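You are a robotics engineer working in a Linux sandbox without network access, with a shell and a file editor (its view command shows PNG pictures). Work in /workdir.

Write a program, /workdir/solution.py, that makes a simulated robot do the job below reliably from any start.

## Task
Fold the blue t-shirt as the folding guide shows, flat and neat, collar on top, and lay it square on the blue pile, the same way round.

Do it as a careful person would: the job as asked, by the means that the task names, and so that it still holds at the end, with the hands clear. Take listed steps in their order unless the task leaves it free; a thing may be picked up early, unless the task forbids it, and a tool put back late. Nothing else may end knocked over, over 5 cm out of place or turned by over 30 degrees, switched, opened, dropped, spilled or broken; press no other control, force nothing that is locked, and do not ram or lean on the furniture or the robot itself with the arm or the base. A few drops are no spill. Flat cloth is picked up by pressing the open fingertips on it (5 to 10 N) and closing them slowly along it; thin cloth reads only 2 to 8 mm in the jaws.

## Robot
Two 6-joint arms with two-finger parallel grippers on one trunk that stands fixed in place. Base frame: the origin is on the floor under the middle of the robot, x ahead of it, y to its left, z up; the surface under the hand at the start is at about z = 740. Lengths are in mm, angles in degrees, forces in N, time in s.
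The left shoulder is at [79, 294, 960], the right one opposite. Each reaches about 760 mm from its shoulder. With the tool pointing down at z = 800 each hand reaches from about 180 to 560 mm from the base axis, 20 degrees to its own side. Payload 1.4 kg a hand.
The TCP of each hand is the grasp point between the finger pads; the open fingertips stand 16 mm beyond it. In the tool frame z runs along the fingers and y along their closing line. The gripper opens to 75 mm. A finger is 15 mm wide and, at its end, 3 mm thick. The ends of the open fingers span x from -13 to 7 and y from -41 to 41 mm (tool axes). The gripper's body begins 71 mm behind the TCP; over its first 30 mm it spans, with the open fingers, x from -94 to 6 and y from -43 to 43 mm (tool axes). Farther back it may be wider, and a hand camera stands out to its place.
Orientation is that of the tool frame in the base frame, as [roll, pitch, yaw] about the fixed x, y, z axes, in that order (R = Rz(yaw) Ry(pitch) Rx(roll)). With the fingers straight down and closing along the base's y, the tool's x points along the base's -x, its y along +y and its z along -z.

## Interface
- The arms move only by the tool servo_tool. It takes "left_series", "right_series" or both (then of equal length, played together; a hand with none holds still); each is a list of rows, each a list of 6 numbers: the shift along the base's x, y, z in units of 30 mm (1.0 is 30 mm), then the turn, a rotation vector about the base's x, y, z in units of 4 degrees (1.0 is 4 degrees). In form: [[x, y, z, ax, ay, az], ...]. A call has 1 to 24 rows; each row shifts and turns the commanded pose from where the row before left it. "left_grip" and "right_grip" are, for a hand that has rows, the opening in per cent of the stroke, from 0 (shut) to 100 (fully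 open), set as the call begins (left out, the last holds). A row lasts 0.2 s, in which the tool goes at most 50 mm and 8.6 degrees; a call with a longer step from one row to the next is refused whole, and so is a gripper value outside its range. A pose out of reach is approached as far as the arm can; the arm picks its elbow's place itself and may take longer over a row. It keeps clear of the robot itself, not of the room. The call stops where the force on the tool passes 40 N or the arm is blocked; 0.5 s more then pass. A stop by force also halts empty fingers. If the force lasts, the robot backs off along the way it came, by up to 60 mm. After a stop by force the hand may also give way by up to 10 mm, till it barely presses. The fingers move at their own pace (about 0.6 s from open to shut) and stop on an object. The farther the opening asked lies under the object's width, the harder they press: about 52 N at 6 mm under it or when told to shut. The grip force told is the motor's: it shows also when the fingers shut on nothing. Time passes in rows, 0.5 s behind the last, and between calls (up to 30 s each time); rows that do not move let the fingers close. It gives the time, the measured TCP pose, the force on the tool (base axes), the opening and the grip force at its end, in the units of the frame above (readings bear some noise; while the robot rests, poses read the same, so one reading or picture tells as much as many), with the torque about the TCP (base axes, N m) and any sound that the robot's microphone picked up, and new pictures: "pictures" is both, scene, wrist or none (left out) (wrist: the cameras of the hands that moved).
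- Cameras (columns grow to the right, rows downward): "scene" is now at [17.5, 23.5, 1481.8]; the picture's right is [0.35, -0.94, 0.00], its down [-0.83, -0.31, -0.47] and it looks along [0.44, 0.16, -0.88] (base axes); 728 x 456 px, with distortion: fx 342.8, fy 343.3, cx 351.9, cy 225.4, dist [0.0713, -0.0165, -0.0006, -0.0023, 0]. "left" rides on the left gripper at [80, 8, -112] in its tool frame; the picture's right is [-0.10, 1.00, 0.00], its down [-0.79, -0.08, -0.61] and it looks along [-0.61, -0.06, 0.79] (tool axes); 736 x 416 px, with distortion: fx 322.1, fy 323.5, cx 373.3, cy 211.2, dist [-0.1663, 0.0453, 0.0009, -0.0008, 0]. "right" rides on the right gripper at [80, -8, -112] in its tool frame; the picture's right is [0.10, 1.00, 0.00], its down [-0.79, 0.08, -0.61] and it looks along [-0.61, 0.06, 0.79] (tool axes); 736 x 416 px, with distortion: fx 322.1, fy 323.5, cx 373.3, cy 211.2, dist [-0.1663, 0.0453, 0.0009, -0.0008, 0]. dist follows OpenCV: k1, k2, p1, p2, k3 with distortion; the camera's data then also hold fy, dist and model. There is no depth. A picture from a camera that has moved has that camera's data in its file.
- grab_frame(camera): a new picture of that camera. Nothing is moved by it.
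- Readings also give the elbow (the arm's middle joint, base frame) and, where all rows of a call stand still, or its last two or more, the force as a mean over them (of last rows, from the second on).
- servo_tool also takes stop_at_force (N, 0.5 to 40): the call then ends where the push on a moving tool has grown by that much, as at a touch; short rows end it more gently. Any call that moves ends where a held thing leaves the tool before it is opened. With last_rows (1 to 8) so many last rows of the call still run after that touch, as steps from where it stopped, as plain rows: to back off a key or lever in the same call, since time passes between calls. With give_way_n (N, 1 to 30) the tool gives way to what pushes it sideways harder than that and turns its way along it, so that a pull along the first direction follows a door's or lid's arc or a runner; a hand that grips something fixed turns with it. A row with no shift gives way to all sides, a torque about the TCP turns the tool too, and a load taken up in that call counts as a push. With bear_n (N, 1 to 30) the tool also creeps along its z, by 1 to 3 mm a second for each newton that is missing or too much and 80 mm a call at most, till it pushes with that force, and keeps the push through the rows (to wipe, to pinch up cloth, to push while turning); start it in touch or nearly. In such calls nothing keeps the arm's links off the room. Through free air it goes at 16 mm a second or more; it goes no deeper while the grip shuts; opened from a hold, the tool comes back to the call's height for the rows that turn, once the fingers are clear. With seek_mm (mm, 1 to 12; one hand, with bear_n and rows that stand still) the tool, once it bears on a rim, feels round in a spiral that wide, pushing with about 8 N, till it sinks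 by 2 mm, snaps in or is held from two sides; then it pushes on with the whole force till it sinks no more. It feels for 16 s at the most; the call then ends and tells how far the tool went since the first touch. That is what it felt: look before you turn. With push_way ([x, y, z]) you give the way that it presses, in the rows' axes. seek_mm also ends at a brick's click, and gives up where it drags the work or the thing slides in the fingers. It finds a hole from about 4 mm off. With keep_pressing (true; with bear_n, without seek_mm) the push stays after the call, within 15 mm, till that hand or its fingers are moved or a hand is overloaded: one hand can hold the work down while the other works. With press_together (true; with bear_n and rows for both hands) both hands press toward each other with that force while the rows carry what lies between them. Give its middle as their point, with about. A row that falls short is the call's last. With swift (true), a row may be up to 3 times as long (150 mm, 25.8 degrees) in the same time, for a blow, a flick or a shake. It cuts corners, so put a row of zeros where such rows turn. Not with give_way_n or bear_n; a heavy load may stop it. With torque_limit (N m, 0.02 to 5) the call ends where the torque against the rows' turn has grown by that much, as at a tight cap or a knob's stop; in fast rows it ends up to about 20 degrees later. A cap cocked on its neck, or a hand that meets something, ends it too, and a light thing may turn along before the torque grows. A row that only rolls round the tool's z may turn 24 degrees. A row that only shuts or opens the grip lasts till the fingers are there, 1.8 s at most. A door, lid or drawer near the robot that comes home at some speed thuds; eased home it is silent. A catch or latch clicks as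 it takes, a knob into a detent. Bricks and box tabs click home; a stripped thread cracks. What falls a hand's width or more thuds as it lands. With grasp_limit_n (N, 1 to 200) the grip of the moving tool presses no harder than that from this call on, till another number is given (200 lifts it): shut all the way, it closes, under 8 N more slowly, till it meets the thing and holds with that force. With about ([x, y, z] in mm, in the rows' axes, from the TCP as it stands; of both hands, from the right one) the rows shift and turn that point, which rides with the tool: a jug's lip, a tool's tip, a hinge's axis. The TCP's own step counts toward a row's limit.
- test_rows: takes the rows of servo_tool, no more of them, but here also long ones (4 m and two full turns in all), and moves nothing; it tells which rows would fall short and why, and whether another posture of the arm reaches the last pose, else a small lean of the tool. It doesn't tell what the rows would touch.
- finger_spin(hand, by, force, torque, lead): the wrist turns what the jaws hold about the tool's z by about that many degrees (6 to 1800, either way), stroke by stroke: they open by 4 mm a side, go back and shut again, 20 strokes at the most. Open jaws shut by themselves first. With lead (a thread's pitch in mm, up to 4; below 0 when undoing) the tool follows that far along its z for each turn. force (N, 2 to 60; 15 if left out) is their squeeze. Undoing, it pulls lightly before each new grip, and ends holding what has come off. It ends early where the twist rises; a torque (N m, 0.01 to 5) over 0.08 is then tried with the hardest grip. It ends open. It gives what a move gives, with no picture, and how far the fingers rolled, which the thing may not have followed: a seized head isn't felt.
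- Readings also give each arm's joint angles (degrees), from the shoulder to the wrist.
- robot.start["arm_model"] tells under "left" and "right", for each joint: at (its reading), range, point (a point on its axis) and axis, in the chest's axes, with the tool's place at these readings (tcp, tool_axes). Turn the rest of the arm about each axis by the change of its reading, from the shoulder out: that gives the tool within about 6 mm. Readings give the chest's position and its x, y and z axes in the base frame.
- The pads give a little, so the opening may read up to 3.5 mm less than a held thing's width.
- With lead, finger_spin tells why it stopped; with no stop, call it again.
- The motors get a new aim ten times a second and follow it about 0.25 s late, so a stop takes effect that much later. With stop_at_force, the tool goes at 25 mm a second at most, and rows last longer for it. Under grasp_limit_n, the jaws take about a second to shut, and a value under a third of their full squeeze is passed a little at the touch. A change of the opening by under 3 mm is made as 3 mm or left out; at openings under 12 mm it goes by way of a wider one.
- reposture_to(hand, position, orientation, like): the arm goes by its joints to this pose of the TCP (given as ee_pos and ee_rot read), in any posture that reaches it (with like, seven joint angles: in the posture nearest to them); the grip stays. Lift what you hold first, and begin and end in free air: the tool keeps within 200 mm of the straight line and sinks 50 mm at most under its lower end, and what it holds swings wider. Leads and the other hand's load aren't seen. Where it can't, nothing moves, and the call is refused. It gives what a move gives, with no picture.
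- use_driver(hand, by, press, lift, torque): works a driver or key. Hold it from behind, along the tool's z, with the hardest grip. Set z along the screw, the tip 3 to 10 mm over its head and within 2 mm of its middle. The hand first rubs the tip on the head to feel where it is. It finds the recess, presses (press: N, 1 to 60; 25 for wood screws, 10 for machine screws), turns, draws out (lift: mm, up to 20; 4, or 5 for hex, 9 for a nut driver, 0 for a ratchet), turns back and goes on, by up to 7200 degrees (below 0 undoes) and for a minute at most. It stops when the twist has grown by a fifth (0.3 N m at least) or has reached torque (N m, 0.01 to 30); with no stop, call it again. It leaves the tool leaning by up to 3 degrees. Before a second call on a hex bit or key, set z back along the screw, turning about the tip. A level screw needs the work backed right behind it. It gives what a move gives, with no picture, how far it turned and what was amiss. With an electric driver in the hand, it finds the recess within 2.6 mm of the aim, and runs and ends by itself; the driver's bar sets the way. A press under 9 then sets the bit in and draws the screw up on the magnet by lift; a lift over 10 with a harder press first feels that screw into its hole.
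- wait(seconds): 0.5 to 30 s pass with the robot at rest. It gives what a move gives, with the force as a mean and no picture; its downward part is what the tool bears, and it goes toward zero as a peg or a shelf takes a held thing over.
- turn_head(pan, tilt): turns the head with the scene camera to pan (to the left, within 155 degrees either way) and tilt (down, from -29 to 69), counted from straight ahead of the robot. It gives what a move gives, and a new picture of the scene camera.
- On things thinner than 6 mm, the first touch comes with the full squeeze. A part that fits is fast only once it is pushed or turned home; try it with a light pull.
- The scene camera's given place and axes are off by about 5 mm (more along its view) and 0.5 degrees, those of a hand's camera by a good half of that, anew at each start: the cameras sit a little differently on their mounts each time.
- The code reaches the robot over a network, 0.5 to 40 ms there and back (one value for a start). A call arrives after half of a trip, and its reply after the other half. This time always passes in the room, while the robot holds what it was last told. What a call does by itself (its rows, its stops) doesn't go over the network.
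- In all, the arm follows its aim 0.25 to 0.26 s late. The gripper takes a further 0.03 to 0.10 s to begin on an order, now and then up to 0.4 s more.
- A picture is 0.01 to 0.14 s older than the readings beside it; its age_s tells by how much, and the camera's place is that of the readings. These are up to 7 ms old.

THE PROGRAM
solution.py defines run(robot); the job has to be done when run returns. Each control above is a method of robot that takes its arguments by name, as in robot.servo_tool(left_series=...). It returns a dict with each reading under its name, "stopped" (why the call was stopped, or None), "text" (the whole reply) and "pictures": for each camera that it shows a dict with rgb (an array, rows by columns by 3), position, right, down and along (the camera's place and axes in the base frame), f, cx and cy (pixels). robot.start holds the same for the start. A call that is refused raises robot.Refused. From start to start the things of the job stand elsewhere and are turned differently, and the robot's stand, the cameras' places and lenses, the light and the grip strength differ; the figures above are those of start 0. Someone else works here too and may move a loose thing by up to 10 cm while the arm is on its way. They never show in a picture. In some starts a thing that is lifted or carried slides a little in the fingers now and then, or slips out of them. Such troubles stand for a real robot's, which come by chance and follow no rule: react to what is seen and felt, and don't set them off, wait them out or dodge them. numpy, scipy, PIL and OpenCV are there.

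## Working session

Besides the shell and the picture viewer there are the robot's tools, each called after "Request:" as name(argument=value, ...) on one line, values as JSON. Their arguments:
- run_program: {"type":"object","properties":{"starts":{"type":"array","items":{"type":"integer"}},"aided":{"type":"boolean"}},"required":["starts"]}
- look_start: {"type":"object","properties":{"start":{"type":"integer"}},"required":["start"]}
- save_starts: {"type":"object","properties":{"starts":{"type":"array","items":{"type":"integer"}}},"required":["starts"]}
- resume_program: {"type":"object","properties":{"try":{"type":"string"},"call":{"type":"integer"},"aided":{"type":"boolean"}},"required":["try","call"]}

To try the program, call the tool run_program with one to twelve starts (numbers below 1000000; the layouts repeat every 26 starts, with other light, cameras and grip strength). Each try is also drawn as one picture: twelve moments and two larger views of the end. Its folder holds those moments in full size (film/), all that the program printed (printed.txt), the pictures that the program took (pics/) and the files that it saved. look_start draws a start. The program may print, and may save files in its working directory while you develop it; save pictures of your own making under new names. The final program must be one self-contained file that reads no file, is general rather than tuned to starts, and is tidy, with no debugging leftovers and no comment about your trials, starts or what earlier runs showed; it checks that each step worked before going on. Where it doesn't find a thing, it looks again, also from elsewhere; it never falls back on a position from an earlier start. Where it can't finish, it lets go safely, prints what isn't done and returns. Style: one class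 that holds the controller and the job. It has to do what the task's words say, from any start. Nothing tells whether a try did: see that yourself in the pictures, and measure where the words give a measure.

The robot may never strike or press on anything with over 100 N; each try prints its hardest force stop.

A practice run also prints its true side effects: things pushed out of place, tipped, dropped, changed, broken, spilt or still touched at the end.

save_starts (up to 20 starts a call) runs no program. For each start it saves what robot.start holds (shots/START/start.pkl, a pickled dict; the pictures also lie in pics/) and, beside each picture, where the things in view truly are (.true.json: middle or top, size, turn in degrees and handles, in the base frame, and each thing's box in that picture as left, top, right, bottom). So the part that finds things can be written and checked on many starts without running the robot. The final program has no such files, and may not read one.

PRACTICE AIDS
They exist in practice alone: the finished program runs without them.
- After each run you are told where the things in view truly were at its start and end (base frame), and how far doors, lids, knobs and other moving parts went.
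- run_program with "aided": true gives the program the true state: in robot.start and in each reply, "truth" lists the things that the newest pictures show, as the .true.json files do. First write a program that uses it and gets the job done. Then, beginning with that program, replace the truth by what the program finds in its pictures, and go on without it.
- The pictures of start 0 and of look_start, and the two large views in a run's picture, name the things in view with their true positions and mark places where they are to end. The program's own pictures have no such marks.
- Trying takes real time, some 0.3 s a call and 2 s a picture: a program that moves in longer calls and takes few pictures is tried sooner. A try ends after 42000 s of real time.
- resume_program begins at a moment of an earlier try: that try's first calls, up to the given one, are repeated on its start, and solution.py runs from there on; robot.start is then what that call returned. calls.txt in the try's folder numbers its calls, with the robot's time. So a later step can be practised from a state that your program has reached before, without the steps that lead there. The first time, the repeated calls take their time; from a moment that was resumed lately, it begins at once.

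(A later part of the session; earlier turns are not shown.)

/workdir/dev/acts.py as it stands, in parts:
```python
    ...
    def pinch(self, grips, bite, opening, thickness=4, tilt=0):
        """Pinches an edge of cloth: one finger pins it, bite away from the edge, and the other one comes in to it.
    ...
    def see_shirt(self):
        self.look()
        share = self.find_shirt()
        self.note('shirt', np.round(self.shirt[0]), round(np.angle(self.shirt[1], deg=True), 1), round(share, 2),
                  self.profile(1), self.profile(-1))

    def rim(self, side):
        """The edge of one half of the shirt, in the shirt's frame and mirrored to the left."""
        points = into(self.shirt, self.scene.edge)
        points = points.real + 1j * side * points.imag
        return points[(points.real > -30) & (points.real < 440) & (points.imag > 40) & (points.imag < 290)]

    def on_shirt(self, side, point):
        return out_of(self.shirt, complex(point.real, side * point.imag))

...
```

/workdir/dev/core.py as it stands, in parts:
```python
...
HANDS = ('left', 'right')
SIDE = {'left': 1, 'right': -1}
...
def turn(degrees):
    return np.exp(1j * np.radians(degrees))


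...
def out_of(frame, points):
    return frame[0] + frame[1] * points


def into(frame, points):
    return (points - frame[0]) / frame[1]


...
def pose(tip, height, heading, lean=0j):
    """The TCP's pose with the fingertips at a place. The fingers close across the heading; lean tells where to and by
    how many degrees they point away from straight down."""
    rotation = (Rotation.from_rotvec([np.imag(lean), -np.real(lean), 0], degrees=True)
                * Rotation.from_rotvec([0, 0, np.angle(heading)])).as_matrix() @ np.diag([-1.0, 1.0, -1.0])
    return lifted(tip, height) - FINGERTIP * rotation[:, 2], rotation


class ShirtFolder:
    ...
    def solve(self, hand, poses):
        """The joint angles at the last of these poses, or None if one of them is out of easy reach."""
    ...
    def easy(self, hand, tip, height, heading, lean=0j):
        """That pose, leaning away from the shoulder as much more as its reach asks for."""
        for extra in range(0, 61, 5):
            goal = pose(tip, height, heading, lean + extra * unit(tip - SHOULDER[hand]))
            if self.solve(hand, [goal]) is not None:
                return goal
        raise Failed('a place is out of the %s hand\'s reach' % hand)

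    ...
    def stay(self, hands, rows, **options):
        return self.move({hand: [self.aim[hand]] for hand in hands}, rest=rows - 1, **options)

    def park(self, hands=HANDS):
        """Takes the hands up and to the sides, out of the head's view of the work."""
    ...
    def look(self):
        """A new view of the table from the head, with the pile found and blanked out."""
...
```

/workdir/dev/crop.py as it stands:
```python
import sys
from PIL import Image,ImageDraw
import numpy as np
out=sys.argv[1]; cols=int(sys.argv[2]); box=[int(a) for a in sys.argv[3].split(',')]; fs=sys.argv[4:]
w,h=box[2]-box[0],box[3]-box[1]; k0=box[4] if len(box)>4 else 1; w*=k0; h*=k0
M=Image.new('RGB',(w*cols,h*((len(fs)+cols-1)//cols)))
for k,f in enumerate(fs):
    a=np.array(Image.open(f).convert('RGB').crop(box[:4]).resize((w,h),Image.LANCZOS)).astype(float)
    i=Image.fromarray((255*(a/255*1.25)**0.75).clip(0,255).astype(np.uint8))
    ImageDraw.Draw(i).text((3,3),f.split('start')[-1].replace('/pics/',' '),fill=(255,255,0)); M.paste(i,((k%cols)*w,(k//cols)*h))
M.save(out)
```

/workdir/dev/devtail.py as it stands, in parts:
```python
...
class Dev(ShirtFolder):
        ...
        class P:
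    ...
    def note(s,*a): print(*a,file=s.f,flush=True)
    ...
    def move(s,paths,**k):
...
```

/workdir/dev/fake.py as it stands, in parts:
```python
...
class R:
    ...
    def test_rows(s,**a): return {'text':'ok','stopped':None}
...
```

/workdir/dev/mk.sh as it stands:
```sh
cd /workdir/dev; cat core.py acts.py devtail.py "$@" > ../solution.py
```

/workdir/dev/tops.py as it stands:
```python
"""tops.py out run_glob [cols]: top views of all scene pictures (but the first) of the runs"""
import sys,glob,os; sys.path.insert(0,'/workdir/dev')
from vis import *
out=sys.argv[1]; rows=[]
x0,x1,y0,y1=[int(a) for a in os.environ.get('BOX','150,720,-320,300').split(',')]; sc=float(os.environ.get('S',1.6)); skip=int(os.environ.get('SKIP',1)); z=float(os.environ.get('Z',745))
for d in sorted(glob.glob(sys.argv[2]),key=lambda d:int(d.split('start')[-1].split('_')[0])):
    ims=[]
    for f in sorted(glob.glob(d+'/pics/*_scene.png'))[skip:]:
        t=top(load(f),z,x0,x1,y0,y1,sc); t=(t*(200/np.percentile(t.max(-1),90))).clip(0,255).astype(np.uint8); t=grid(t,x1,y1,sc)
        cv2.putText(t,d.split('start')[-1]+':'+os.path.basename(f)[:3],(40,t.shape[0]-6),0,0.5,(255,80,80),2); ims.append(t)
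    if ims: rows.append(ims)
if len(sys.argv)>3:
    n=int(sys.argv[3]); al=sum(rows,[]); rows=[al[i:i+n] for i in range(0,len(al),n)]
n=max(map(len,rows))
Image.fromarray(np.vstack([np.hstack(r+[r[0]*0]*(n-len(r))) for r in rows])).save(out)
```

View /workdir/runs/011_start24/film.png

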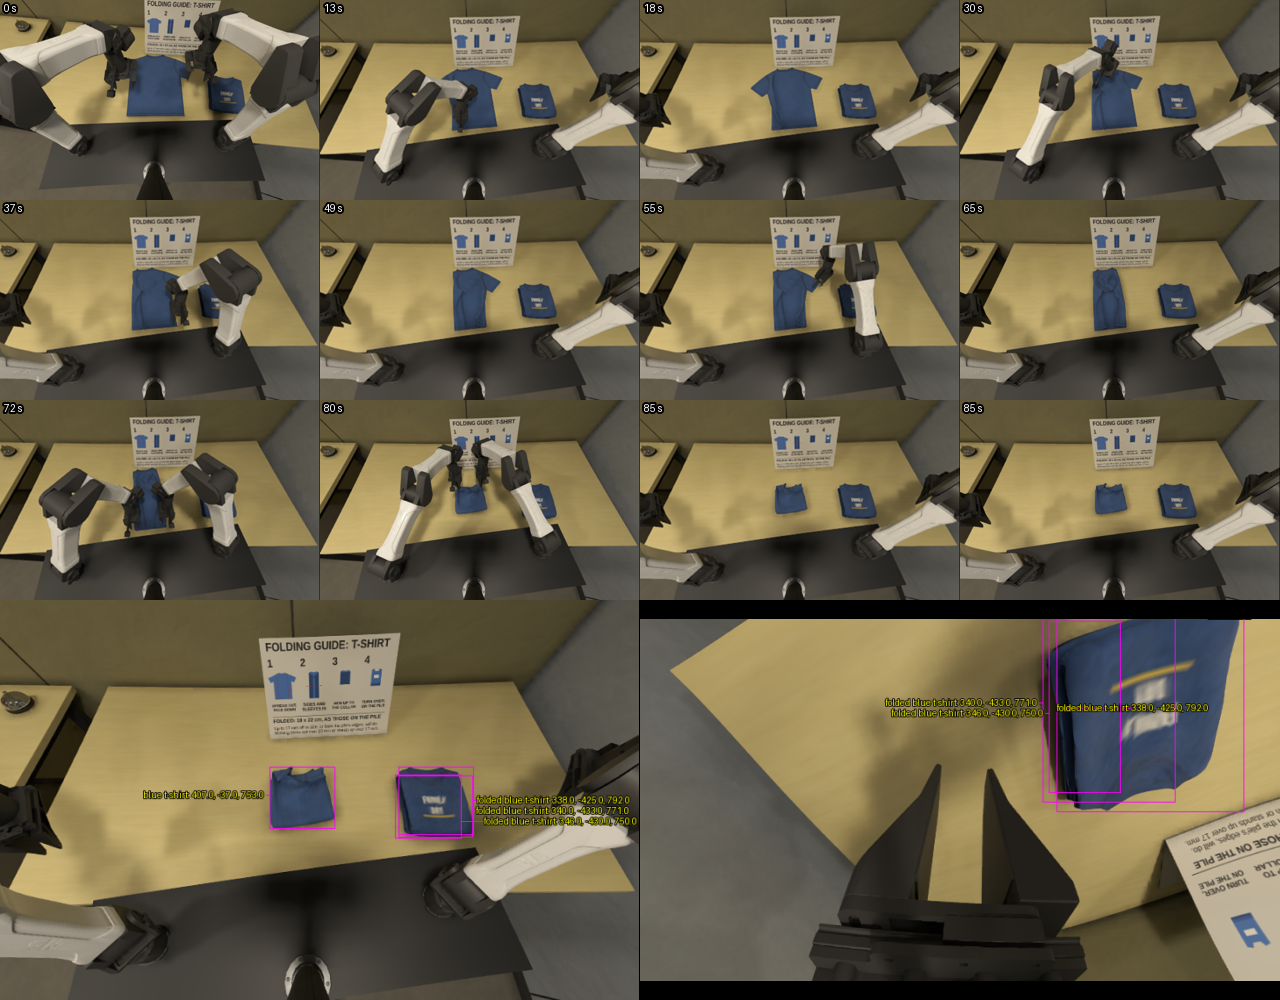

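```bash
cd /workdir; P=runs/011_start24/pics; SKIP=0 S=1 BOX=200,600,-200,150 python3 dev/tops.py /tmp/a.png 'runs/011_start24' 4; python3 dev/crop.py /tmp/b.png 3 60,0,676,416,1 $P/054_left.png $P/056_left.png $P/057_left.png $P/054_right.png $P/056_right.png $P/057_right.png $P/059_left.png $P/061_left.png $P/062_left.png $P/059_right.png $P/061_right.png $P/062_right.png; python3 dev/crop.py /tmp/c.png 2 240,100,440,280,4 $P/058_scene.png $P/060_scene.png $P/065_scene.png
```

```text
(no output)
```

View /tmp/b.png

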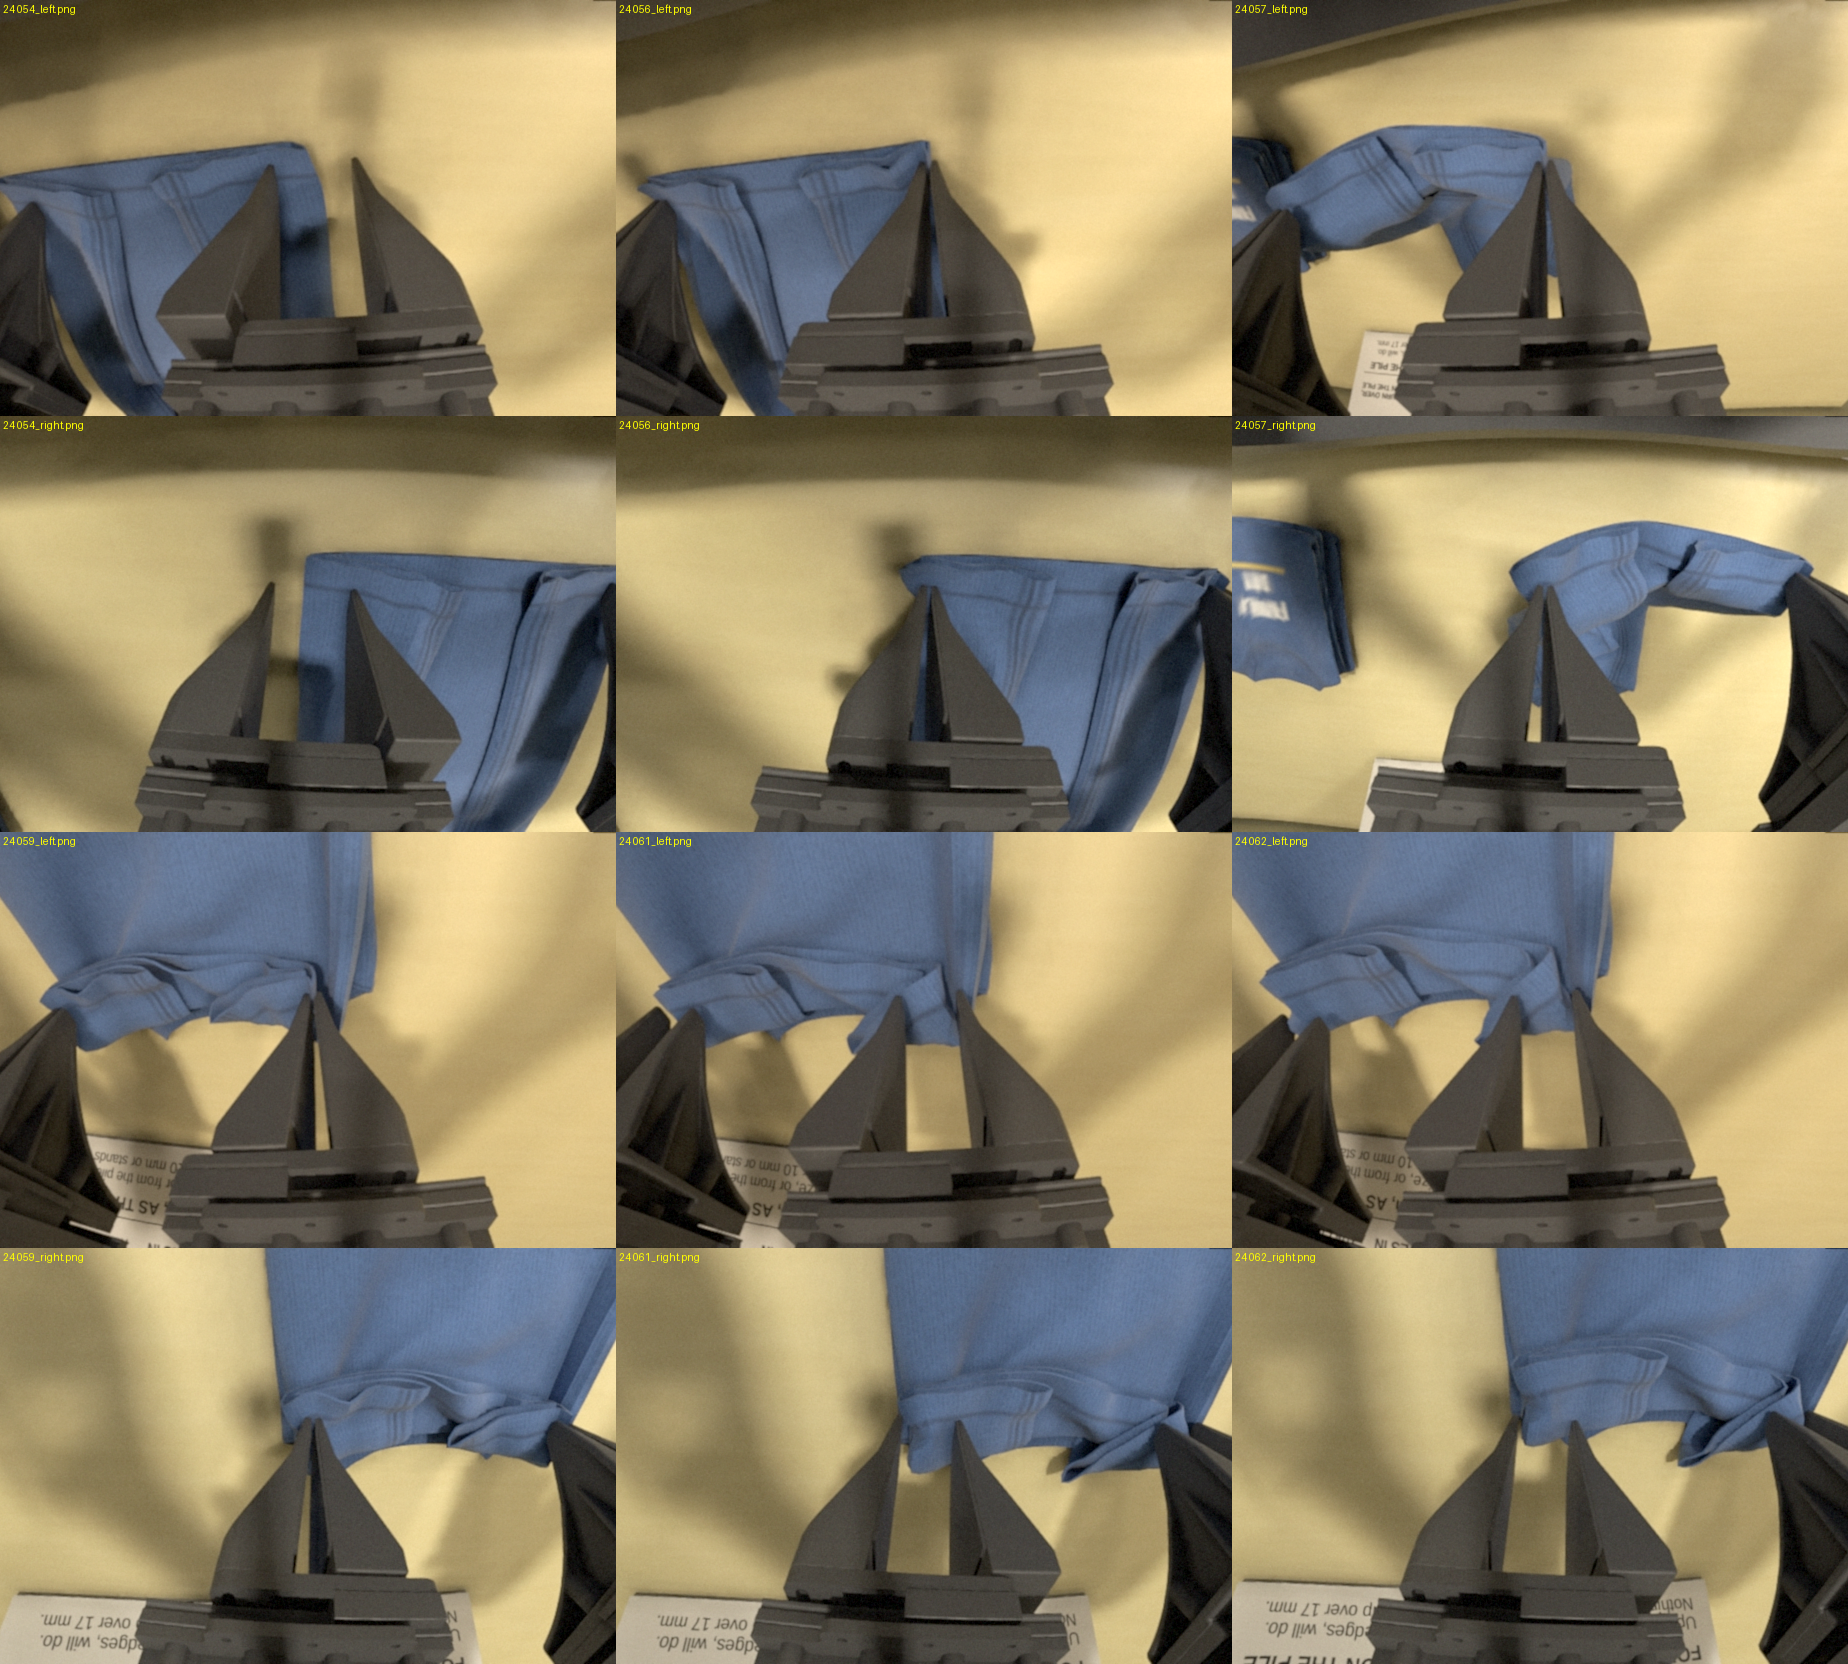

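View /tmp/c.png

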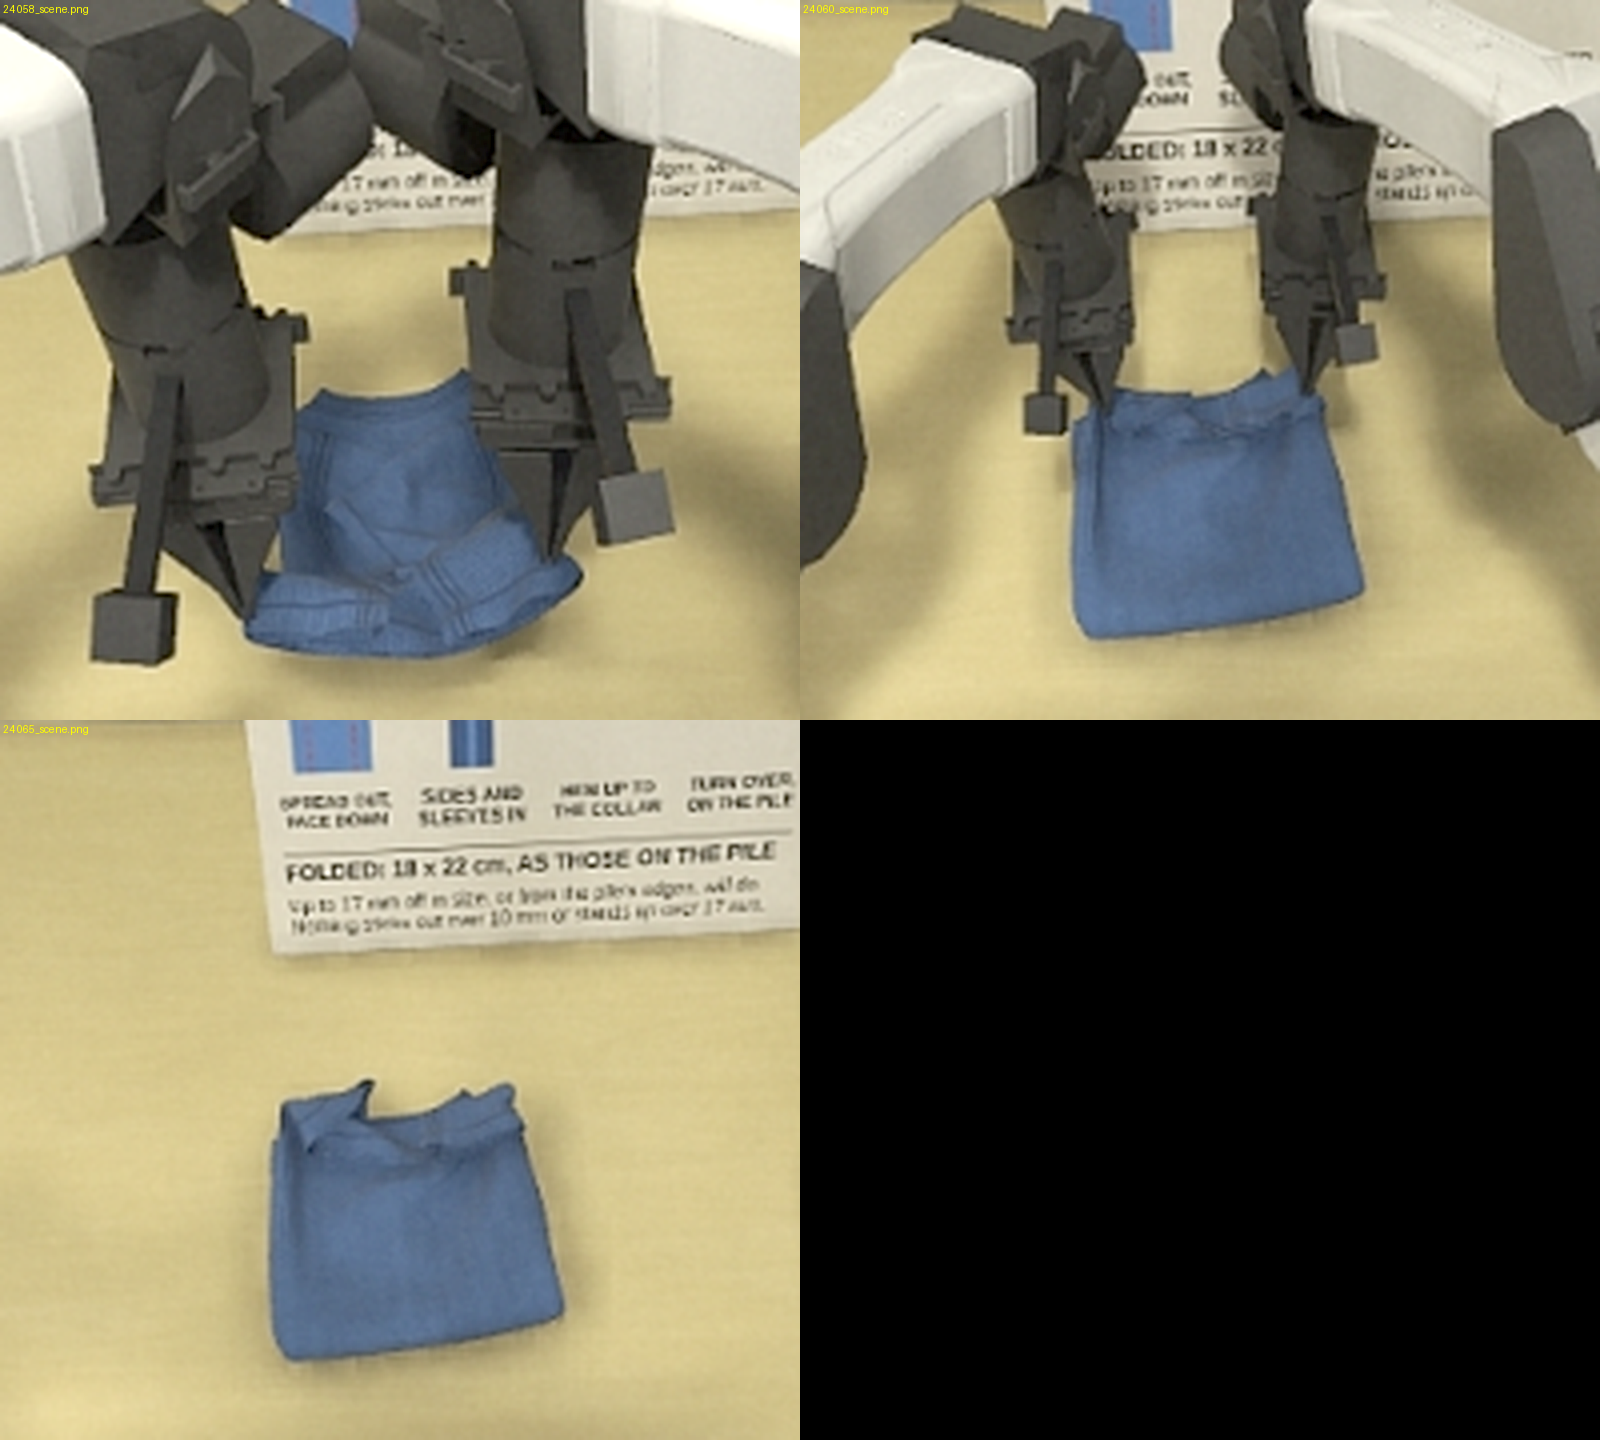

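```bash
cd /workdir; cat >> dev/devtail.py <<'E'
    def test(s,paths):
        rows={}
        for h,path in paths.items():
            p0,r0=s.aim[h]; rows[h+'_series']=[]
            for p,r in path:
                rows[h+'_series'].append(list(np.r_[(p-p0)/30,Rotation.from_matrix(r@r0.T).as_rotvec(degrees=True)/4])); p0,r0=p,r
        return s.robot.test_rows(**rows)['text']
E
cat > dev/e8.py <<'E'
def run(robot):
    b=Dev(robot)
    b.move({h:[pose(300+SIDE[h]*200j,120,turn(-SIDE[h]*90),30*turn(-SIDE[h]*90))] for h in HANDS})
    for mid,a in ((180-71j,0),(180+148j,0),(195+158j,0),(195+33j,0),(212-78j,0),(332+134j,0)):
        for hd in (150,135,120,105):
            for pitch in (20,30,40):
                F=(mid,turn(a)); P={}
                for h in HANDS:
                    s=SIDE[h]; H=F[1]*turn(-s*hd); tip=out_of(F,9+s*83j)
                    P[h]=[pose(tip+40,80,H,pitch*H),pose(tip,30,H,pitch*H),pose(tip,0,H,pitch*H)]
                t=b.test(P); print(mid,hd,pitch,[b.solve(h,P[h]) is not None for h in HANDS],t.replace('\n',' | ')[:330])
E
sh dev/mk.sh e8.py
```

```text
(no output)
```

Request:
run_program(starts=[24], aided=true)

```text
start 24: the program ran to its end; ended at 4 s after 73 calls; force stops 0; side effects: none; picture: runs/012_start24/film.png
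truly, at the start (base frame, mm): blue t-shirt middle [454.0, -22.0, 742.0], its own corners (two of the hem, then the upper outer ends) [[218.0, -183.0, 742.0], [227.0, 150.0, 742.0], [573.0, 227.0, 742.0], [563.0, -277.0, 743.0]], the middle of its top edge [657.0, -27.0, 742.0], 100% lying open; folded blue t-shirt middle [338.0, -425.0, 792.0], turned -98.0 degrees; folded blue t-shirt middle [340.0, -433.0, 771.0], turned -97.0 degrees; folded blue t-shirt middle [346.0, -430.0, 750.0], turned -100.0 degrees; folding guide middle [756.0, -175.0, 873.0], turned -95.0 degrees
truly, at the end (base frame, mm): blue t-shirt middle [454.0, -22.0, 742.0], its own corners (two of the hem, then the upper outer ends) [[218.0, -183.0, 742.0], [227.0, 150.0, 742.0], [573.0, 227.0, 742.0], [563.0, -277.0, 743.0]], the middle of its top edge [657.0, -27.0, 742.0], 100% lying open; folded blue t-shirt middle [338.0, -425.0, 792.0], turned -98.0 degrees; folded blue t-shirt middle [340.0, -433.0, 771.0], turned -97.0 degrees; folded blue t-shirt middle [346.0, -430.0, 750.0], turned -100.0 degrees
: row 2, 3 (row 2: the arm would meet the robot's body; short by 4.0 mm and 0.0 degrees; no clear posture reaches the last pose from here; it does with the tool turned by [3.0, 11.0, -10.0] degrees about the base axes) | right hand would fall short: row 2, 3 (row 2: the arm would meet the robot's body; 
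(332+134j) 150 20 [False, True] left hand would fall short: row 1, 2, 3 (row 1: joint 6 at its end (1 is at the shoulder); short by 36.0 mm and 23.0 degrees; no clear posture reaches the last pose from here)
(332+134j) 150 30 [False, True] left hand would fall short: row 1, 2, 3 (row 1: joint 6 at its end (1 is at the shoulder); short by 43.0 mm and 26.0 degrees; no clear posture reaches the last pose from here)
(332+134j) 150 40 [False, False] left hand would fall short: row 1, 2, 3 (row 1: joint 6 at its end (1 is at the shoulder); short by 50.0 mm and 31.0 degrees; no clear posture reaches the last pose from here) | right hand would fall short: row 1 (row 1: joint 4 at its end (1 is at the shoulder); short by 11.0 mm and 2.0 degrees; another posture of the arm reach
(332+134j) 135 20 [False, True] left hand would fall short: row 1, 2, 3 (row 1: joint 6 at its end (1 is at the shoulder); short by 16.0 mm and 8.0 degrees; no clear posture reaches the last pose from here; it does with the tool turned by [15.0, 0.0, -4.0] degrees about the base axes)
(332+134j) 135 30 [False, True] left hand would fall short: row 1, 2, 3 (row 1: joint 6 at its end (1 is at the shoulder); short by 27.0 mm and 13.0 degrees; no clear posture reaches the last pose from here; it does with the tool turned by [28.0, -2.0, -11.0] degrees about the base axes)
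(332+134j) 135 40 [False, True] left hand would fall short: row 1, 2, 3 (row 1: joint 6 at its end (1 is at the shoulder); short by 37.0 mm and 17.0 degrees; no clear posture reaches the last pose from here; it does with the tool turned by [21.0, -21.0, 0.0] degrees about the base axes)
(332+134j) 120 20 [True, True] every row is in reach
(332+134j) 120 30 [False, True] every row is in reach
(332+134j) 120 40 [False, True] left hand would fall short: row 1, 2, 3 (row 1: joint 6 at its end (1 is at the shoulder); short by 16.0 mm and 5.0 degrees; no clear posture reaches the last pose from here; it does with the tool turned by [13.0, -8.0, 0.0] degrees about the base axes)
(332+134j) 105 20 [True, True] every row is in reach
(332+134j) 105 30 [True, True] every row is in reach
(332+134j) 105 40 [True, True] every row is in reach
```

```bash
cd /workdir; python3 - <<'E'
import re
for l in open('runs/012_start24/printed.txt'):
    head=l[:l.index(']')+1]
    parts=re.findall(r'(left|right) hand would fall short: row ([\d, ]+)\(row \d: ([^;]*); short by ([\d.]+)',l)
    print(head,[(p[0][0],p[1],p[2][-22:],p[3]) for p in parts])
E
```

```text
(180-71j) 150 20 [True, False] [('l', '2, 3 ', " meet the robot's body", '40.0'), ('r', '2, 3 ', " meet the robot's body", '40.0')]
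(180-71j) 150 30 [True, False] [('l', '2, 3 ', " meet the robot's body", '30.0'), ('r', '1, 2, 3 ', '(1 is at the shoulder)', '11.0')]
(180-71j) 150 40 [True, False] [('l', '2, 3 ', " meet the robot's body", '17.0')]
(180-71j) 135 20 [True, True] [('l', '2, 3 ', " meet the robot's body", '47.0'), ('r', '2, 3 ', " meet the robot's body", '47.0')]
(180-71j) 135 30 [True, True] [('l', '2, 3 ', " meet the robot's body", '37.0')]
(180-71j) 135 40 [True, False] [('l', '2, 3 ', " meet the robot's body", '28.0')]
(180-71j) 120 20 [True, True] [('l', '2, 3 ', " meet the robot's body", '49.0'), ('r', '2, 3 ', " meet the robot's body", '49.0')]
(180-71j) 120 30 [True, True] [('l', '2, 3 ', " meet the robot's body", '43.0'), ('r', '2, 3 ', " meet the robot's body", '43.0')]
(180-71j) 120 40 [True, True] [('l', '2, 3 ', " meet the robot's body", '37.0')]
(180-71j) 105 20 [True, True] [('l', '2, 3 ', " meet the robot's body", '49.0'), ('r', '2, 3 ', " meet the robot's body", '48.0')]
(180-71j) 105 30 [True, True] [('l', '2, 3 ', " meet the robot's body", '45.0'), ('r', '2, 3 ', " meet the robot's body", '44.0')]
(180-71j) 105 40 [True, True] [('l', '2, 3 ', " meet the robot's body", '41.0'), ('r', '2, 3 ', " meet the robot's body", '41.0')]
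(180+148j) 150 20 [False, True] [('l', '1, 2, 3 ', '(1 is at the shoulder)', '26.0'), ('r', '2, 3 ', " meet the robot's body", '40.0')]
(180+148j) 150 30 [False, True] [('l', '1, 2, 3 ', '(1 is at the shoulder)', '34.0'), ('r', '2, 3 ', " meet the robot's body", '30.0')]
(180+148j) 150 40 [False, True] [('l', '1, 2, 3 ', '(1 is at the shoulder)', '40.0'), ('r', '2, 3 ', " meet the robot's body", '16.0')]
(180+148j) 135 20 [False, True] [('l', '1, 2, 3 ', '(1 is at the shoulder)', '4.0'), ('r', '2, 3 ', " meet the robot's body", '47.0')]
(180+148j) 135 30 [False, True] [('l', '1, 2, 3 ', '(1 is at the shoulder)', '21.0'), ('r', '2, 3 ', " meet the robot's body", '37.0')]
(180+148j) 135 40 [False, True] [('l', '1, 2, 3 ', '(1 is at the shoulder)', '31.0'), ('r', '2, 3 ', " meet the robot's body", '28.0')]
(180+148j) 120 20 [True, True] [('l', '2, 3 ', " meet the robot's body", '49.0'), ('r', '2, 3 ', " meet the robot's body", '49.0')]
(180+148j) 120 30 [False, True] [('l', '2, 3 ', " meet the robot's body", '44.0'), ('r', '2, 3 ', " meet the robot's body", '43.0')]
(180+148j) 120 40 [False, True] [('l', '1, 2, 3 ', '(1 is at the shoulder)', '16.0'), ('r', '2, 3 ', " meet the robot's body", '37.0')]
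(180+148j) 105 20 [True, True] [('l', '2, 3 ', " meet the robot's body", '49.0'), ('r', '2, 3 ', " meet the robot's body", '49.0')]
(180+148j) 105 30 [True, True] [('l', '2, 3 ', " meet the robot's body", '45.0'), ('r', '2, 3 ', " meet the robot's body", '45.0')]
(180+148j) 105 40 [True, True] [('l', '2, 3 ', " meet the robot's body", '41.0'), ('r', '2, 3 ', " meet the robot's body", '41.0')]
(195+158j) 150 20 [False, True] [('l', '1, 2, 3 ', '(1 is at the shoulder)', '27.0'), ('r', '2, 3 ', " meet the robot's body", '27.0')]
(195+158j) 150 30 [False, True] [('l', '1, 2, 3 ', '(1 is at the shoulder)', '33.0'), ('r', '2, 3 ', " meet the robot's body", '15.0')]
(195+158j) 150 40 [False, True] [('l', '1, 2, 3 ', '(1 is at the shoulder)', '38.0'), ('r', '3 ', " meet the robot's body", '30.0')]
(195+158j) 135 20 [False, True] [('l', '1, 2, 3 ', '(1 is at the shoulder)', '11.0'), ('r', '2, 3 ', " meet the robot's body", '33.0')]
(195+158j) 135 30 [False, True] [('l', '1, 2, 3 ', '(1 is at the shoulder)', '23.0'), ('r', '2, 3 ', " meet the robot's body", '22.0')]
(195+158j) 135 40 [False, True] [('l', '1, 2, 3 ', '(1 is at the shoulder)', '31.0'), ('r', '2, 3 ', " meet the robot's body", '11.0')]
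(195+158j) 120 20 [True, True] [('l', '2, 3 ', " meet the robot's body", '34.0'), ('r', '2, 3 ', " meet the robot's body", '34.0')]
(195+158j) 120 30 [False, True] [('l', '1, 2, 3 ', '(1 is at the shoulder)', '4.0'), ('r', '2, 3 ', " meet the robot's body", '26.0')]
(195+158j) 120 40 [False, True] [('l', '1, 2, 3 ', '(1 is at the shoulder)', '19.0'), ('r', '2, 3 ', " meet the robot's body", '20.0')]
(195+158j) 105 20 [True, True] [('l', '2, 3 ', " meet the robot's body", '33.0'), ('r', '2, 3 ', " meet the robot's body", '33.0')]
(195+158j) 105 30 [True, True] [('l', '2, 3 ', " meet the robot's body", '28.0')]
(195+158j) 105 40 [False, True] [('l', '2, 3 ', " meet the robot's body", '24.0'), ('r', '2, 3 ', " meet the robot's body", '24.0')]
(195+33j) 150 20 [True, True] [('l', '2, 3 ', " meet the robot's body", '27.0'), ('r', '2, 3 ', " meet the robot's body", '27.0')]
(195+33j) 150 30 [False, True] [('l', '2, 3 ', " meet the robot's body", '15.0')]
(195+33j) 150 40 [False, False] [('l', '1, 2, 3 ', '(1 is at the shoulder)', '18.0'), ('r', '3 ', " meet the robot's body", '30.0')]
(195+33j) 135 20 [True, True] [('l', '2, 3 ', " meet the robot's body", '33.0')]
(195+33j) 135 30 [True, True] [('l', '2, 3 ', " meet the robot's body", '22.0')]
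(195+33j) 135 40 [True, True] [('l', '2, 3 ', " meet the robot's body", '11.0'), ('r', '2, 3 ', " meet the robot's body", '11.0')]
(195+33j) 120 20 [True, True] [('l', '2, 3 ', " meet the robot's body", '35.0')]
(195+33j) 120 30 [True, True] [('l', '2, 3 ', " meet the robot's body", '27.0')]
(195+33j) 120 40 [True, True] [('l', '2, 3 ', " meet the robot's body", '20.0')]
(195+33j) 105 20 [True, True] [('l', '2, 3 ', " meet the robot's body", '33.0')]
(195+33j) 105 30 [True, True] [('l', '2, 3 ', " meet the robot's body", '28.0')]
(195+33j) 105 40 [True, True] [('l', '2, 3 ', " meet the robot's body", '24.0')]
(212-78j) 150 20 [True, False] [('l', '2, 3 ', " meet the robot's body", '13.0')]
(212-78j) 150 30 [True, False] [('l', '3 ', " meet the robot's body", '30.0')]
(212-78j) 150 40 [True, False] [('r', '1, 2, 3 ', '(1 is at the shoulder)', '22.0')]
(212-78j) 135 20 [True, True] [('l', '2, 3 ', " meet the robot's body", '17.0')]
(212-78j) 135 30 [True, True] [('l', '2, 3 ', " meet the robot's body", '7.0')]
(212-78j) 135 40 [True, False] [('l', '3 ', " meet the robot's body", '18.0')]
(212-78j) 120 20 [True, True] [('l', '2, 3 ', " meet the robot's body", '19.0')]
(212-78j) 120 30 [True, True] [('l', '2, 3 ', " meet the robot's body", '9.0')]
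(212-78j) 120 40 [True, True] [('l', '3 ', " meet the robot's body", '30.0')]
(212-78j) 105 20 [True, True] [('l', '2, 3 ', " meet the robot's body", '16.0')]
(212-78j) 105 30 [True, True] [('l', '2, 3 ', " meet the robot's body", '9.0')]
(212-78j) 105 40 [True, True] [('l', '2, 3 ', " meet the robot's body", '4.0')]
(332+134j) 150 20 [False, True] [('l', '1, 2, 3 ', '(1 is at the shoulder)', '36.0')]
(332+134j) 150 30 [False, True] [('l', '1, 2, 3 ', '(1 is at the shoulder)', '43.0')]
(332+134j) 150 40 [False, False] [('l', '1, 2, 3 ', '(1 is at the shoulder)', '50.0'), ('r', '1 ', '(1 is at the shoulder)', '11.0')]
(332+134j) 135 20 [False, True] [('l', '1, 2, 3 ', '(1 is at the shoulder)', '16.0')]
(332+134j) 135 30 [False, True] [('l', '1, 2, 3 ', '(1 is at the shoulder)', '27.0')]
(332+134j) 135 40 [False, True] [('l', '1, 2, 3 ', '(1 is at the shoulder)', '37.0')]
(332+134j) 120 20 [True, True] []
(332+134j) 120 30 [False, True] []
(332+134j) 120 40 [False, True] [('l', '1, 2, 3 ', '(1 is at the shoulder)', '16.0')]
(332+134j) 105 20 [True, True] []
(332+134j) 105 30 [True, True] []
(332+134j) 105 40 [True, True] []
```

```bash
cd /workdir; cat > dev/e7.py <<'E'
def hem(b,kind,bite=20,opening=34,H=215,zend=40,uend=428,tab=8,yaw=0,p1=-10,sweep=0):
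    F=b.shirt; U=F[1]; G={}; E={}
    for h in HANDS:
        s=SIDE[h]; rim=b.rim(s); w=np.median(rim.imag[(rim.real>15)&(rim.real<45)])
        if kind=='crease':
            G[h]=(b.on_shirt(s,tab+1j*w),1j*s*U,U,-10); E[h]=(s*yaw,tab,w-bite+6,p1)
        if kind=='edge':
            G[h]=(b.on_shirt(s,1j*(w-26)),-U,-1j*s*U,30); E[h]=(0,bite,w-26,30)
        if kind=='one' and s<0:
            G[h]=(b.on_shirt(s,0j),-U,1j*U,20); E[h]=(0,bite,0,20)
    P=b.pinch(G,bite,opening,thickness=8)
    hs=list(G); b.note('widths',[b.state[h+'_gripper_width'] for h in hs])
    def R(h,f): 
        hd=G[h][2]*turn(E[h][0]*f); return hd,(G[h][3]+(E[h][3]-G[h][3])*f)*hd
    X={h:out_of((P[h],U),8)+(6j*SIDE[h]*U if kind=='crease' else 0) for h in hs}
    b.move({h:[pose(X[h],60,*R(h,0)),b.easy(h,X[h],H,*R(h,0))] for h in hs},speed=150,pictures='wrist')
    b.look(); neck=complex(*b.t['neck'][:2]); F2=(neck-434*U,U); b.note('neck',neck)
    way={}
    for h in hs:
        s=SIDE[h]; dy,du,v,_=E[h]
        e=out_of(F2,uend-du+1j*s*v)+b.offset; c=out_of(F2,uend/2+1j*s*v)+b.offset; a=into((c,U),X[h]); r=abs(e-c)
        a0=np.arctan2(H,a.real); r0=np.hypot(H,a.real); way[h]=[]
        for i in range(1,9):
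            th=a0*(1-i/8); rr=r0+(r*.97-r0)*min(1,i/3) if i<8 else r
            way[h].append(b.easy(h,c+U*(rr*np.cos(th)+1j*a.imag*(1-i/8)),rr*np.sin(th)*.9+zend*i/8,*R(h,i/8)))
    b.move(way,speed=150,pictures='wrist'); b.look()
    b.stay(hs,1,opening=24,pictures='wrist')
    b.move({h:[(b.aim[h][0]+[sweep,0,0],b.aim[h][1]),(b.aim[h][0]+[sweep-10,0,40],b.aim[h][1])] for h in hs},speed=150)
    b.park(hs); b.look()
def run(robot):
    b=Dev(robot); b.shirt=(223-15j,turn(-1.7)); b.halves={1:[94j,420+86j],-1:[100j,420+95j]}; b.see_shirt()
    b.offset=-5+6j
    V=[dict(kind='crease',tab=8,zend=55,p1=-20),dict(kind='crease',tab=8,yaw=80,p1=-28),dict(kind='edge',bite=24,opening=34,sweep=15),dict(kind='one',bite=22,opening=34,sweep=15)][(b.k-13)%4]
    print(V); hem(b,**V)
E
sh dev/mk.sh e7.py
```

```text
(no output)
```

Request:
resume_program(try="009_start24", call=39, aided=true)

```text
start 24: the program ran to its end; ended at 86 s after 13 calls; force stops 0; side effects: none; picture: runs/013_start24/film.png
truly, at the start (base frame, mm): blue t-shirt middle [454.0, -22.0, 742.0], its own corners (two of the hem, then the upper outer ends) [[218.0, -183.0, 742.0], [227.0, 150.0, 742.0], [573.0, 227.0, 742.0], [563.0, -277.0, 743.0]], the middle of its top edge [657.0, -27.0, 742.0], 100% lying open; folded blue t-shirt middle [338.0, -425.0, 792.0], turned -98.0 degrees; folded blue t-shirt middle [340.0, -433.0, 771.0], turned -97.0 degrees; folded blue t-shirt middle [346.0, -430.0, 750.0], turned -100.0 degrees; folding guide middle [756.0, -175.0, 873.0], turned -95.0 degrees
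truly, at the end (base frame, mm): blue t-shirt middle [426.0, -30.0, 752.0], its own corners (two of the hem, then the upper outer ends) [[554.0, -64.0, 742.0], [557.0, -4.0, 742.0], [424.0, -83.0, 746.0], [437.0, 19.0, 750.0]], the middle of its top edge [518.0, -34.0, 742.0], 29% lying open; folded blue t-shirt middle [338.0, -425.0, 792.0], turned -98.0 degrees; folded blue t-shirt middle [340.0, -433.0, 771.0], turned -97.0 degrees; folded blue t-shirt middle [346.0, -430.0, 750.0], turned -100.0 degrees
{'kind': 'crease', 'tab': 8, 'zend': 55, 'p1': -20}
```

Request:
resume_program(try="009_start24", call=39, aided=true)

```text
start 24: the program ran to its end; ended at 86 s after 13 calls; force stops 0; side effects: none; picture: runs/014_start24/film.png
truly, at the start (base frame, mm): blue t-shirt middle [454.0, -22.0, 742.0], its own corners (two of the hem, then the upper outer ends) [[218.0, -183.0, 742.0], [227.0, 150.0, 742.0], [573.0, 227.0, 742.0], [563.0, -277.0, 743.0]], the middle of its top edge [657.0, -27.0, 742.0], 100% lying open; folded blue t-shirt middle [338.0, -425.0, 792.0], turned -98.0 degrees; folded blue t-shirt middle [340.0, -433.0, 771.0], turned -97.0 degrees; folded blue t-shirt middle [346.0, -430.0, 750.0], turned -100.0 degrees; folding guide middle [756.0, -175.0, 873.0], turned -95.0 degrees
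truly, at the end (base frame, mm): blue t-shirt middle [546.0, -30.0, 752.0], its own corners (two of the hem, then the upper outer ends) [[665.0, -93.0, 746.0], [671.0, 56.0, 742.0], [547.0, -86.0, 747.0], [553.0, 11.0, 755.0]], the middle of its top edge [653.0, -27.0, 742.0], 32% lying open; folded blue t-shirt middle [338.0, -425.0, 792.0], turned -98.0 degrees; folded blue t-shirt middle [340.0, -433.0, 771.0], turned -97.0 degrees; folded blue t-shirt middle [346.0, -430.0, 750.0], turned -100.0 degrees
{'kind': 'crease', 'tab': 8, 'yaw': 80, 'p1': -28}
```

Request:
resume_program(try="009_start24", call=39, aided=true)

```text
start 24: the program ran to its end; ended at 86 s after 13 calls; force stops 0; side effects: none; picture: runs/015_start24/film.png
truly, at the start (base frame, mm): blue t-shirt middle [454.0, -22.0, 742.0], its own corners (two of the hem, then the upper outer ends) [[218.0, -183.0, 742.0], [227.0, 150.0, 742.0], [573.0, 227.0, 742.0], [563.0, -277.0, 743.0]], the middle of its top edge [657.0, -27.0, 742.0], 100% lying open; folded blue t-shirt middle [338.0, -425.0, 792.0], turned -98.0 degrees; folded blue t-shirt middle [340.0, -433.0, 771.0], turned -97.0 degrees; folded blue t-shirt middle [346.0, -430.0, 750.0], turned -100.0 degrees; folding guide middle [756.0, -175.0, 873.0], turned -95.0 degrees
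truly, at the end (base frame, mm): blue t-shirt middle [404.0, -14.0, 751.0], its own corners (two of the hem, then the upper outer ends) [[501.0, -47.0, 744.0], [525.0, 12.0, 745.0], [418.0, -68.0, 745.0], [436.0, 30.0, 749.0]], the middle of its top edge [514.0, -22.0, 742.0], 27% lying open; folded blue t-shirt middle [338.0, -425.0, 792.0], turned -98.0 degrees; folded blue t-shirt middle [340.0, -433.0, 771.0], turned -97.0 degrees; folded blue t-shirt middle [346.0, -430.0, 750.0], turned -100.0 degrees
{'kind': 'edge', 'bite': 24, 'opening': 34, 'sweep': 15}
```

Request:
resume_program(try="009_start24", call=39, aided=true)

```text
start 24: the program ran to its end; ended at 87 s after 13 calls; force stops 0; side effects: none; picture: runs/016_start24/film.png
truly, at the start (base frame, mm): blue t-shirt middle [454.0, -22.0, 742.0], its own corners (two of the hem, then the upper outer ends) [[218.0, -183.0, 742.0], [227.0, 150.0, 742.0], [573.0, 227.0, 742.0], [563.0, -277.0, 743.0]], the middle of its top edge [657.0, -27.0, 742.0], 100% lying open; folded blue t-shirt middle [338.0, -425.0, 792.0], turned -98.0 degrees; folded blue t-shirt middle [340.0, -433.0, 771.0], turned -97.0 degrees; folded blue t-shirt middle [346.0, -430.0, 750.0], turned -100.0 degrees; folding guide middle [756.0, -175.0, 873.0], turned -95.0 degrees
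truly, at the end (base frame, mm): blue t-shirt middle [468.0, -42.0, 756.0], its own corners (two of the hem, then the upper outer ends) [[438.0, -13.0, 773.0], [417.0, -44.0, 787.0], [523.0, -108.0, 761.0], [520.0, -15.0, 753.0]], the middle of its top edge [620.0, -44.0, 742.0], 35% lying open; folded blue t-shirt middle [338.0, -425.0, 792.0], turned -98.0 degrees; folded blue t-shirt middle [340.0, -433.0, 771.0], turned -97.0 degrees; folded blue t-shirt middle [346.0, -430.0, 750.0], turned -100.0 degrees
{'kind': 'one', 'bite': 22, 'opening': 34, 'sweep': 15}
```

```bash
cd /workdir; for k in 13 14 15 16; do cat runs/0${k}_start24/printed.txt; grep -E "widths|!|neck \(|locate" runs/0${k}_start24/log.txt | cut -c1-250; tail -1 runs/0${k}_start24/log.txt; done
```

```text
{'kind': 'crease', 'tab': 8, 'zend': 55, 'p1': -20}
locate {'left': (np.complex128(-8+7j), np.float64(0.9058322024404128)), 'right': (np.complex128(-4+6j), np.float64(0.9041543742111642))}
widths [1.8, 1.8]
neck (518-34j)
13 look {'centre': [426.0, -30.0, 752.0], 'top_z': 780.0, 'own_corners': [[554.0, -64.0, 742.0], [557.0, -4.0, 742.0], [424.0, -83.0, 746.0], [437.0, 19.0, 750.0]], 'lies_open': 0.29, 'neck': [518.0, -34.0, 742.0]}
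{'kind': 'crease', 'tab': 8, 'yaw': 80, 'p1': -28}
locate {'left': (np.complex128(-8+7j), np.float64(0.9057086946619173)), 'right': (np.complex128(-4+6j), np.float64(0.906994445029697))}
widths [1.8, 1.8]
neck (653-27j)
13 look {'centre': [546.0, -30.0, 752.0], 'top_z': 780.0, 'own_corners': [[665.0, -93.0, 746.0], [671.0, 56.0, 742.0], [547.0, -86.0, 747.0], [553.0, 11.0, 755.0]], 'lies_open': 0.32, 'neck': [653.0, -27.0, 742.0]}
{'kind': 'edge', 'bite': 24, 'opening': 34, 'sweep': 15}
locate {'left': (np.complex128(2+18j), np.float64(0.8566853128453721)), 'right': (np.complex128(-4+8j), np.float64(0.9042679536031109))}
widths [3.8, 2.0]
neck (514-22j)
13 look {'centre': [404.0, -14.0, 751.0], 'top_z': 784.0, 'own_corners': [[501.0, -47.0, 744.0], [525.0, 12.0, 745.0], [418.0, -68.0, 745.0], [436.0, 30.0, 749.0]], 'lies_open': 0.27, 'neck': [514.0, -22.0, 742.0]}
{'kind': 'one', 'bite': 22, 'opening': 34, 'sweep': 15}
locate {'right': (np.complex128(-7+6j), np.float64(0.8394461632840857))}
widths [1.8]
neck (619-46j)
13 look {'centre': [468.0, -42.0, 756.0], 'top_z': 794.0, 'own_corners': [[438.0, -13.0, 773.0], [417.0, -44.0, 787.0], [523.0, -108.0, 761.0], [520.0, -15.0, 753.0]], 'lies_open': 0.35, 'neck': [620.0, -44.0, 742.0]}
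```

```bash
cd /workdir; python3 dev/crop.py /tmp/c.png 3 240,100,440,280,3 $(for k in 13 14 15 16; do ls runs/0${k}_start24/pics/*_scene.png | tail -3; done); cut -c1-200 runs/014_start24/log.txt | sed -n 10,22p
```

```text
5 pinch l t 72.8 [224.3  62.6 761.9] off [-4.3 -0.9 -9.9] F [-0.6, 2.6, 8.0] w 1.8  real 56 
5 pinch r t 72.8 [222.8 -84.2 758.5] off [ -5.7  -2.6 -13. ] F [0.4, -2.4, 8.5] w 1.8  real 56 
widths [1.8, 1.8]
6 hem l t 74.3 [235.7  63.8 822.3] off [  -0.3   -5.  -148.5] F [-0.7, -0.4, 0.1] w 1.8 stopped in row 5 (left hand): the arm was blocked (arm near the other arm); the commanded  real 82 
6 hem r t 74.3 [234.9 -87.  823.2] off [  -0.8    1.7 -147.6] F [0.4, 0.5, 0.6] w 1.8 stopped in row 5 (left hand): the arm was blocked (arm near the other arm); the commanded  real 82 
7 look {'centre': [448.0, -27.0, 756.0], 'top_z': 816.0, 'own_corners': [[237.0, -42.0, 782.0], [232.0, 2.0, 791.0], [545.0, -84.0, 749.0], [554.0, 10.0, 757.0]], 'lies_open': 0.51, 'neck': [653.0, -2
neck (653-27j)
8 hem l t 79.7 [630.   68.2 793.2] off [-1.9  0.5  0.5] F [-5.9, 0.8, 0.9] w 1.8  real 180 
8 hem r t 79.7 [ 625.6 -107.2  790. ] off [-2.6 -0.6 -3.2] F [4.0, 0.3, -1.3] w 1.8  real 180 
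9 look {'centre': [546.0, -30.0, 753.0], 'top_z': 786.0, 'own_corners': [[664.0, -94.0, 752.0], [669.0, 53.0, 751.0], [547.0, -86.0, 747.0], [553.0, 11.0, 755.0]], 'lies_open': 0.3, 'neck': [653.0, -2
10 hem.stay l t 80.8 [630.1  68.1 793.5] off [-1.8  0.4  0.8] F [-4.6, 0.4, 1.2] w 23.8  real 200 
10 hem.stay r t 80.8 [ 624.2 -108.   788.4] off [-4.  -1.4 -4.8] F [5.3, 0.7, -1.6] w 23.8  real 200 
11 hem l t 81.9 [620.5  68.1 829.9] off [-1.4  0.4 -2.8] F [-0.1, 0.1, -0.8] w 23.8  real 219 
```

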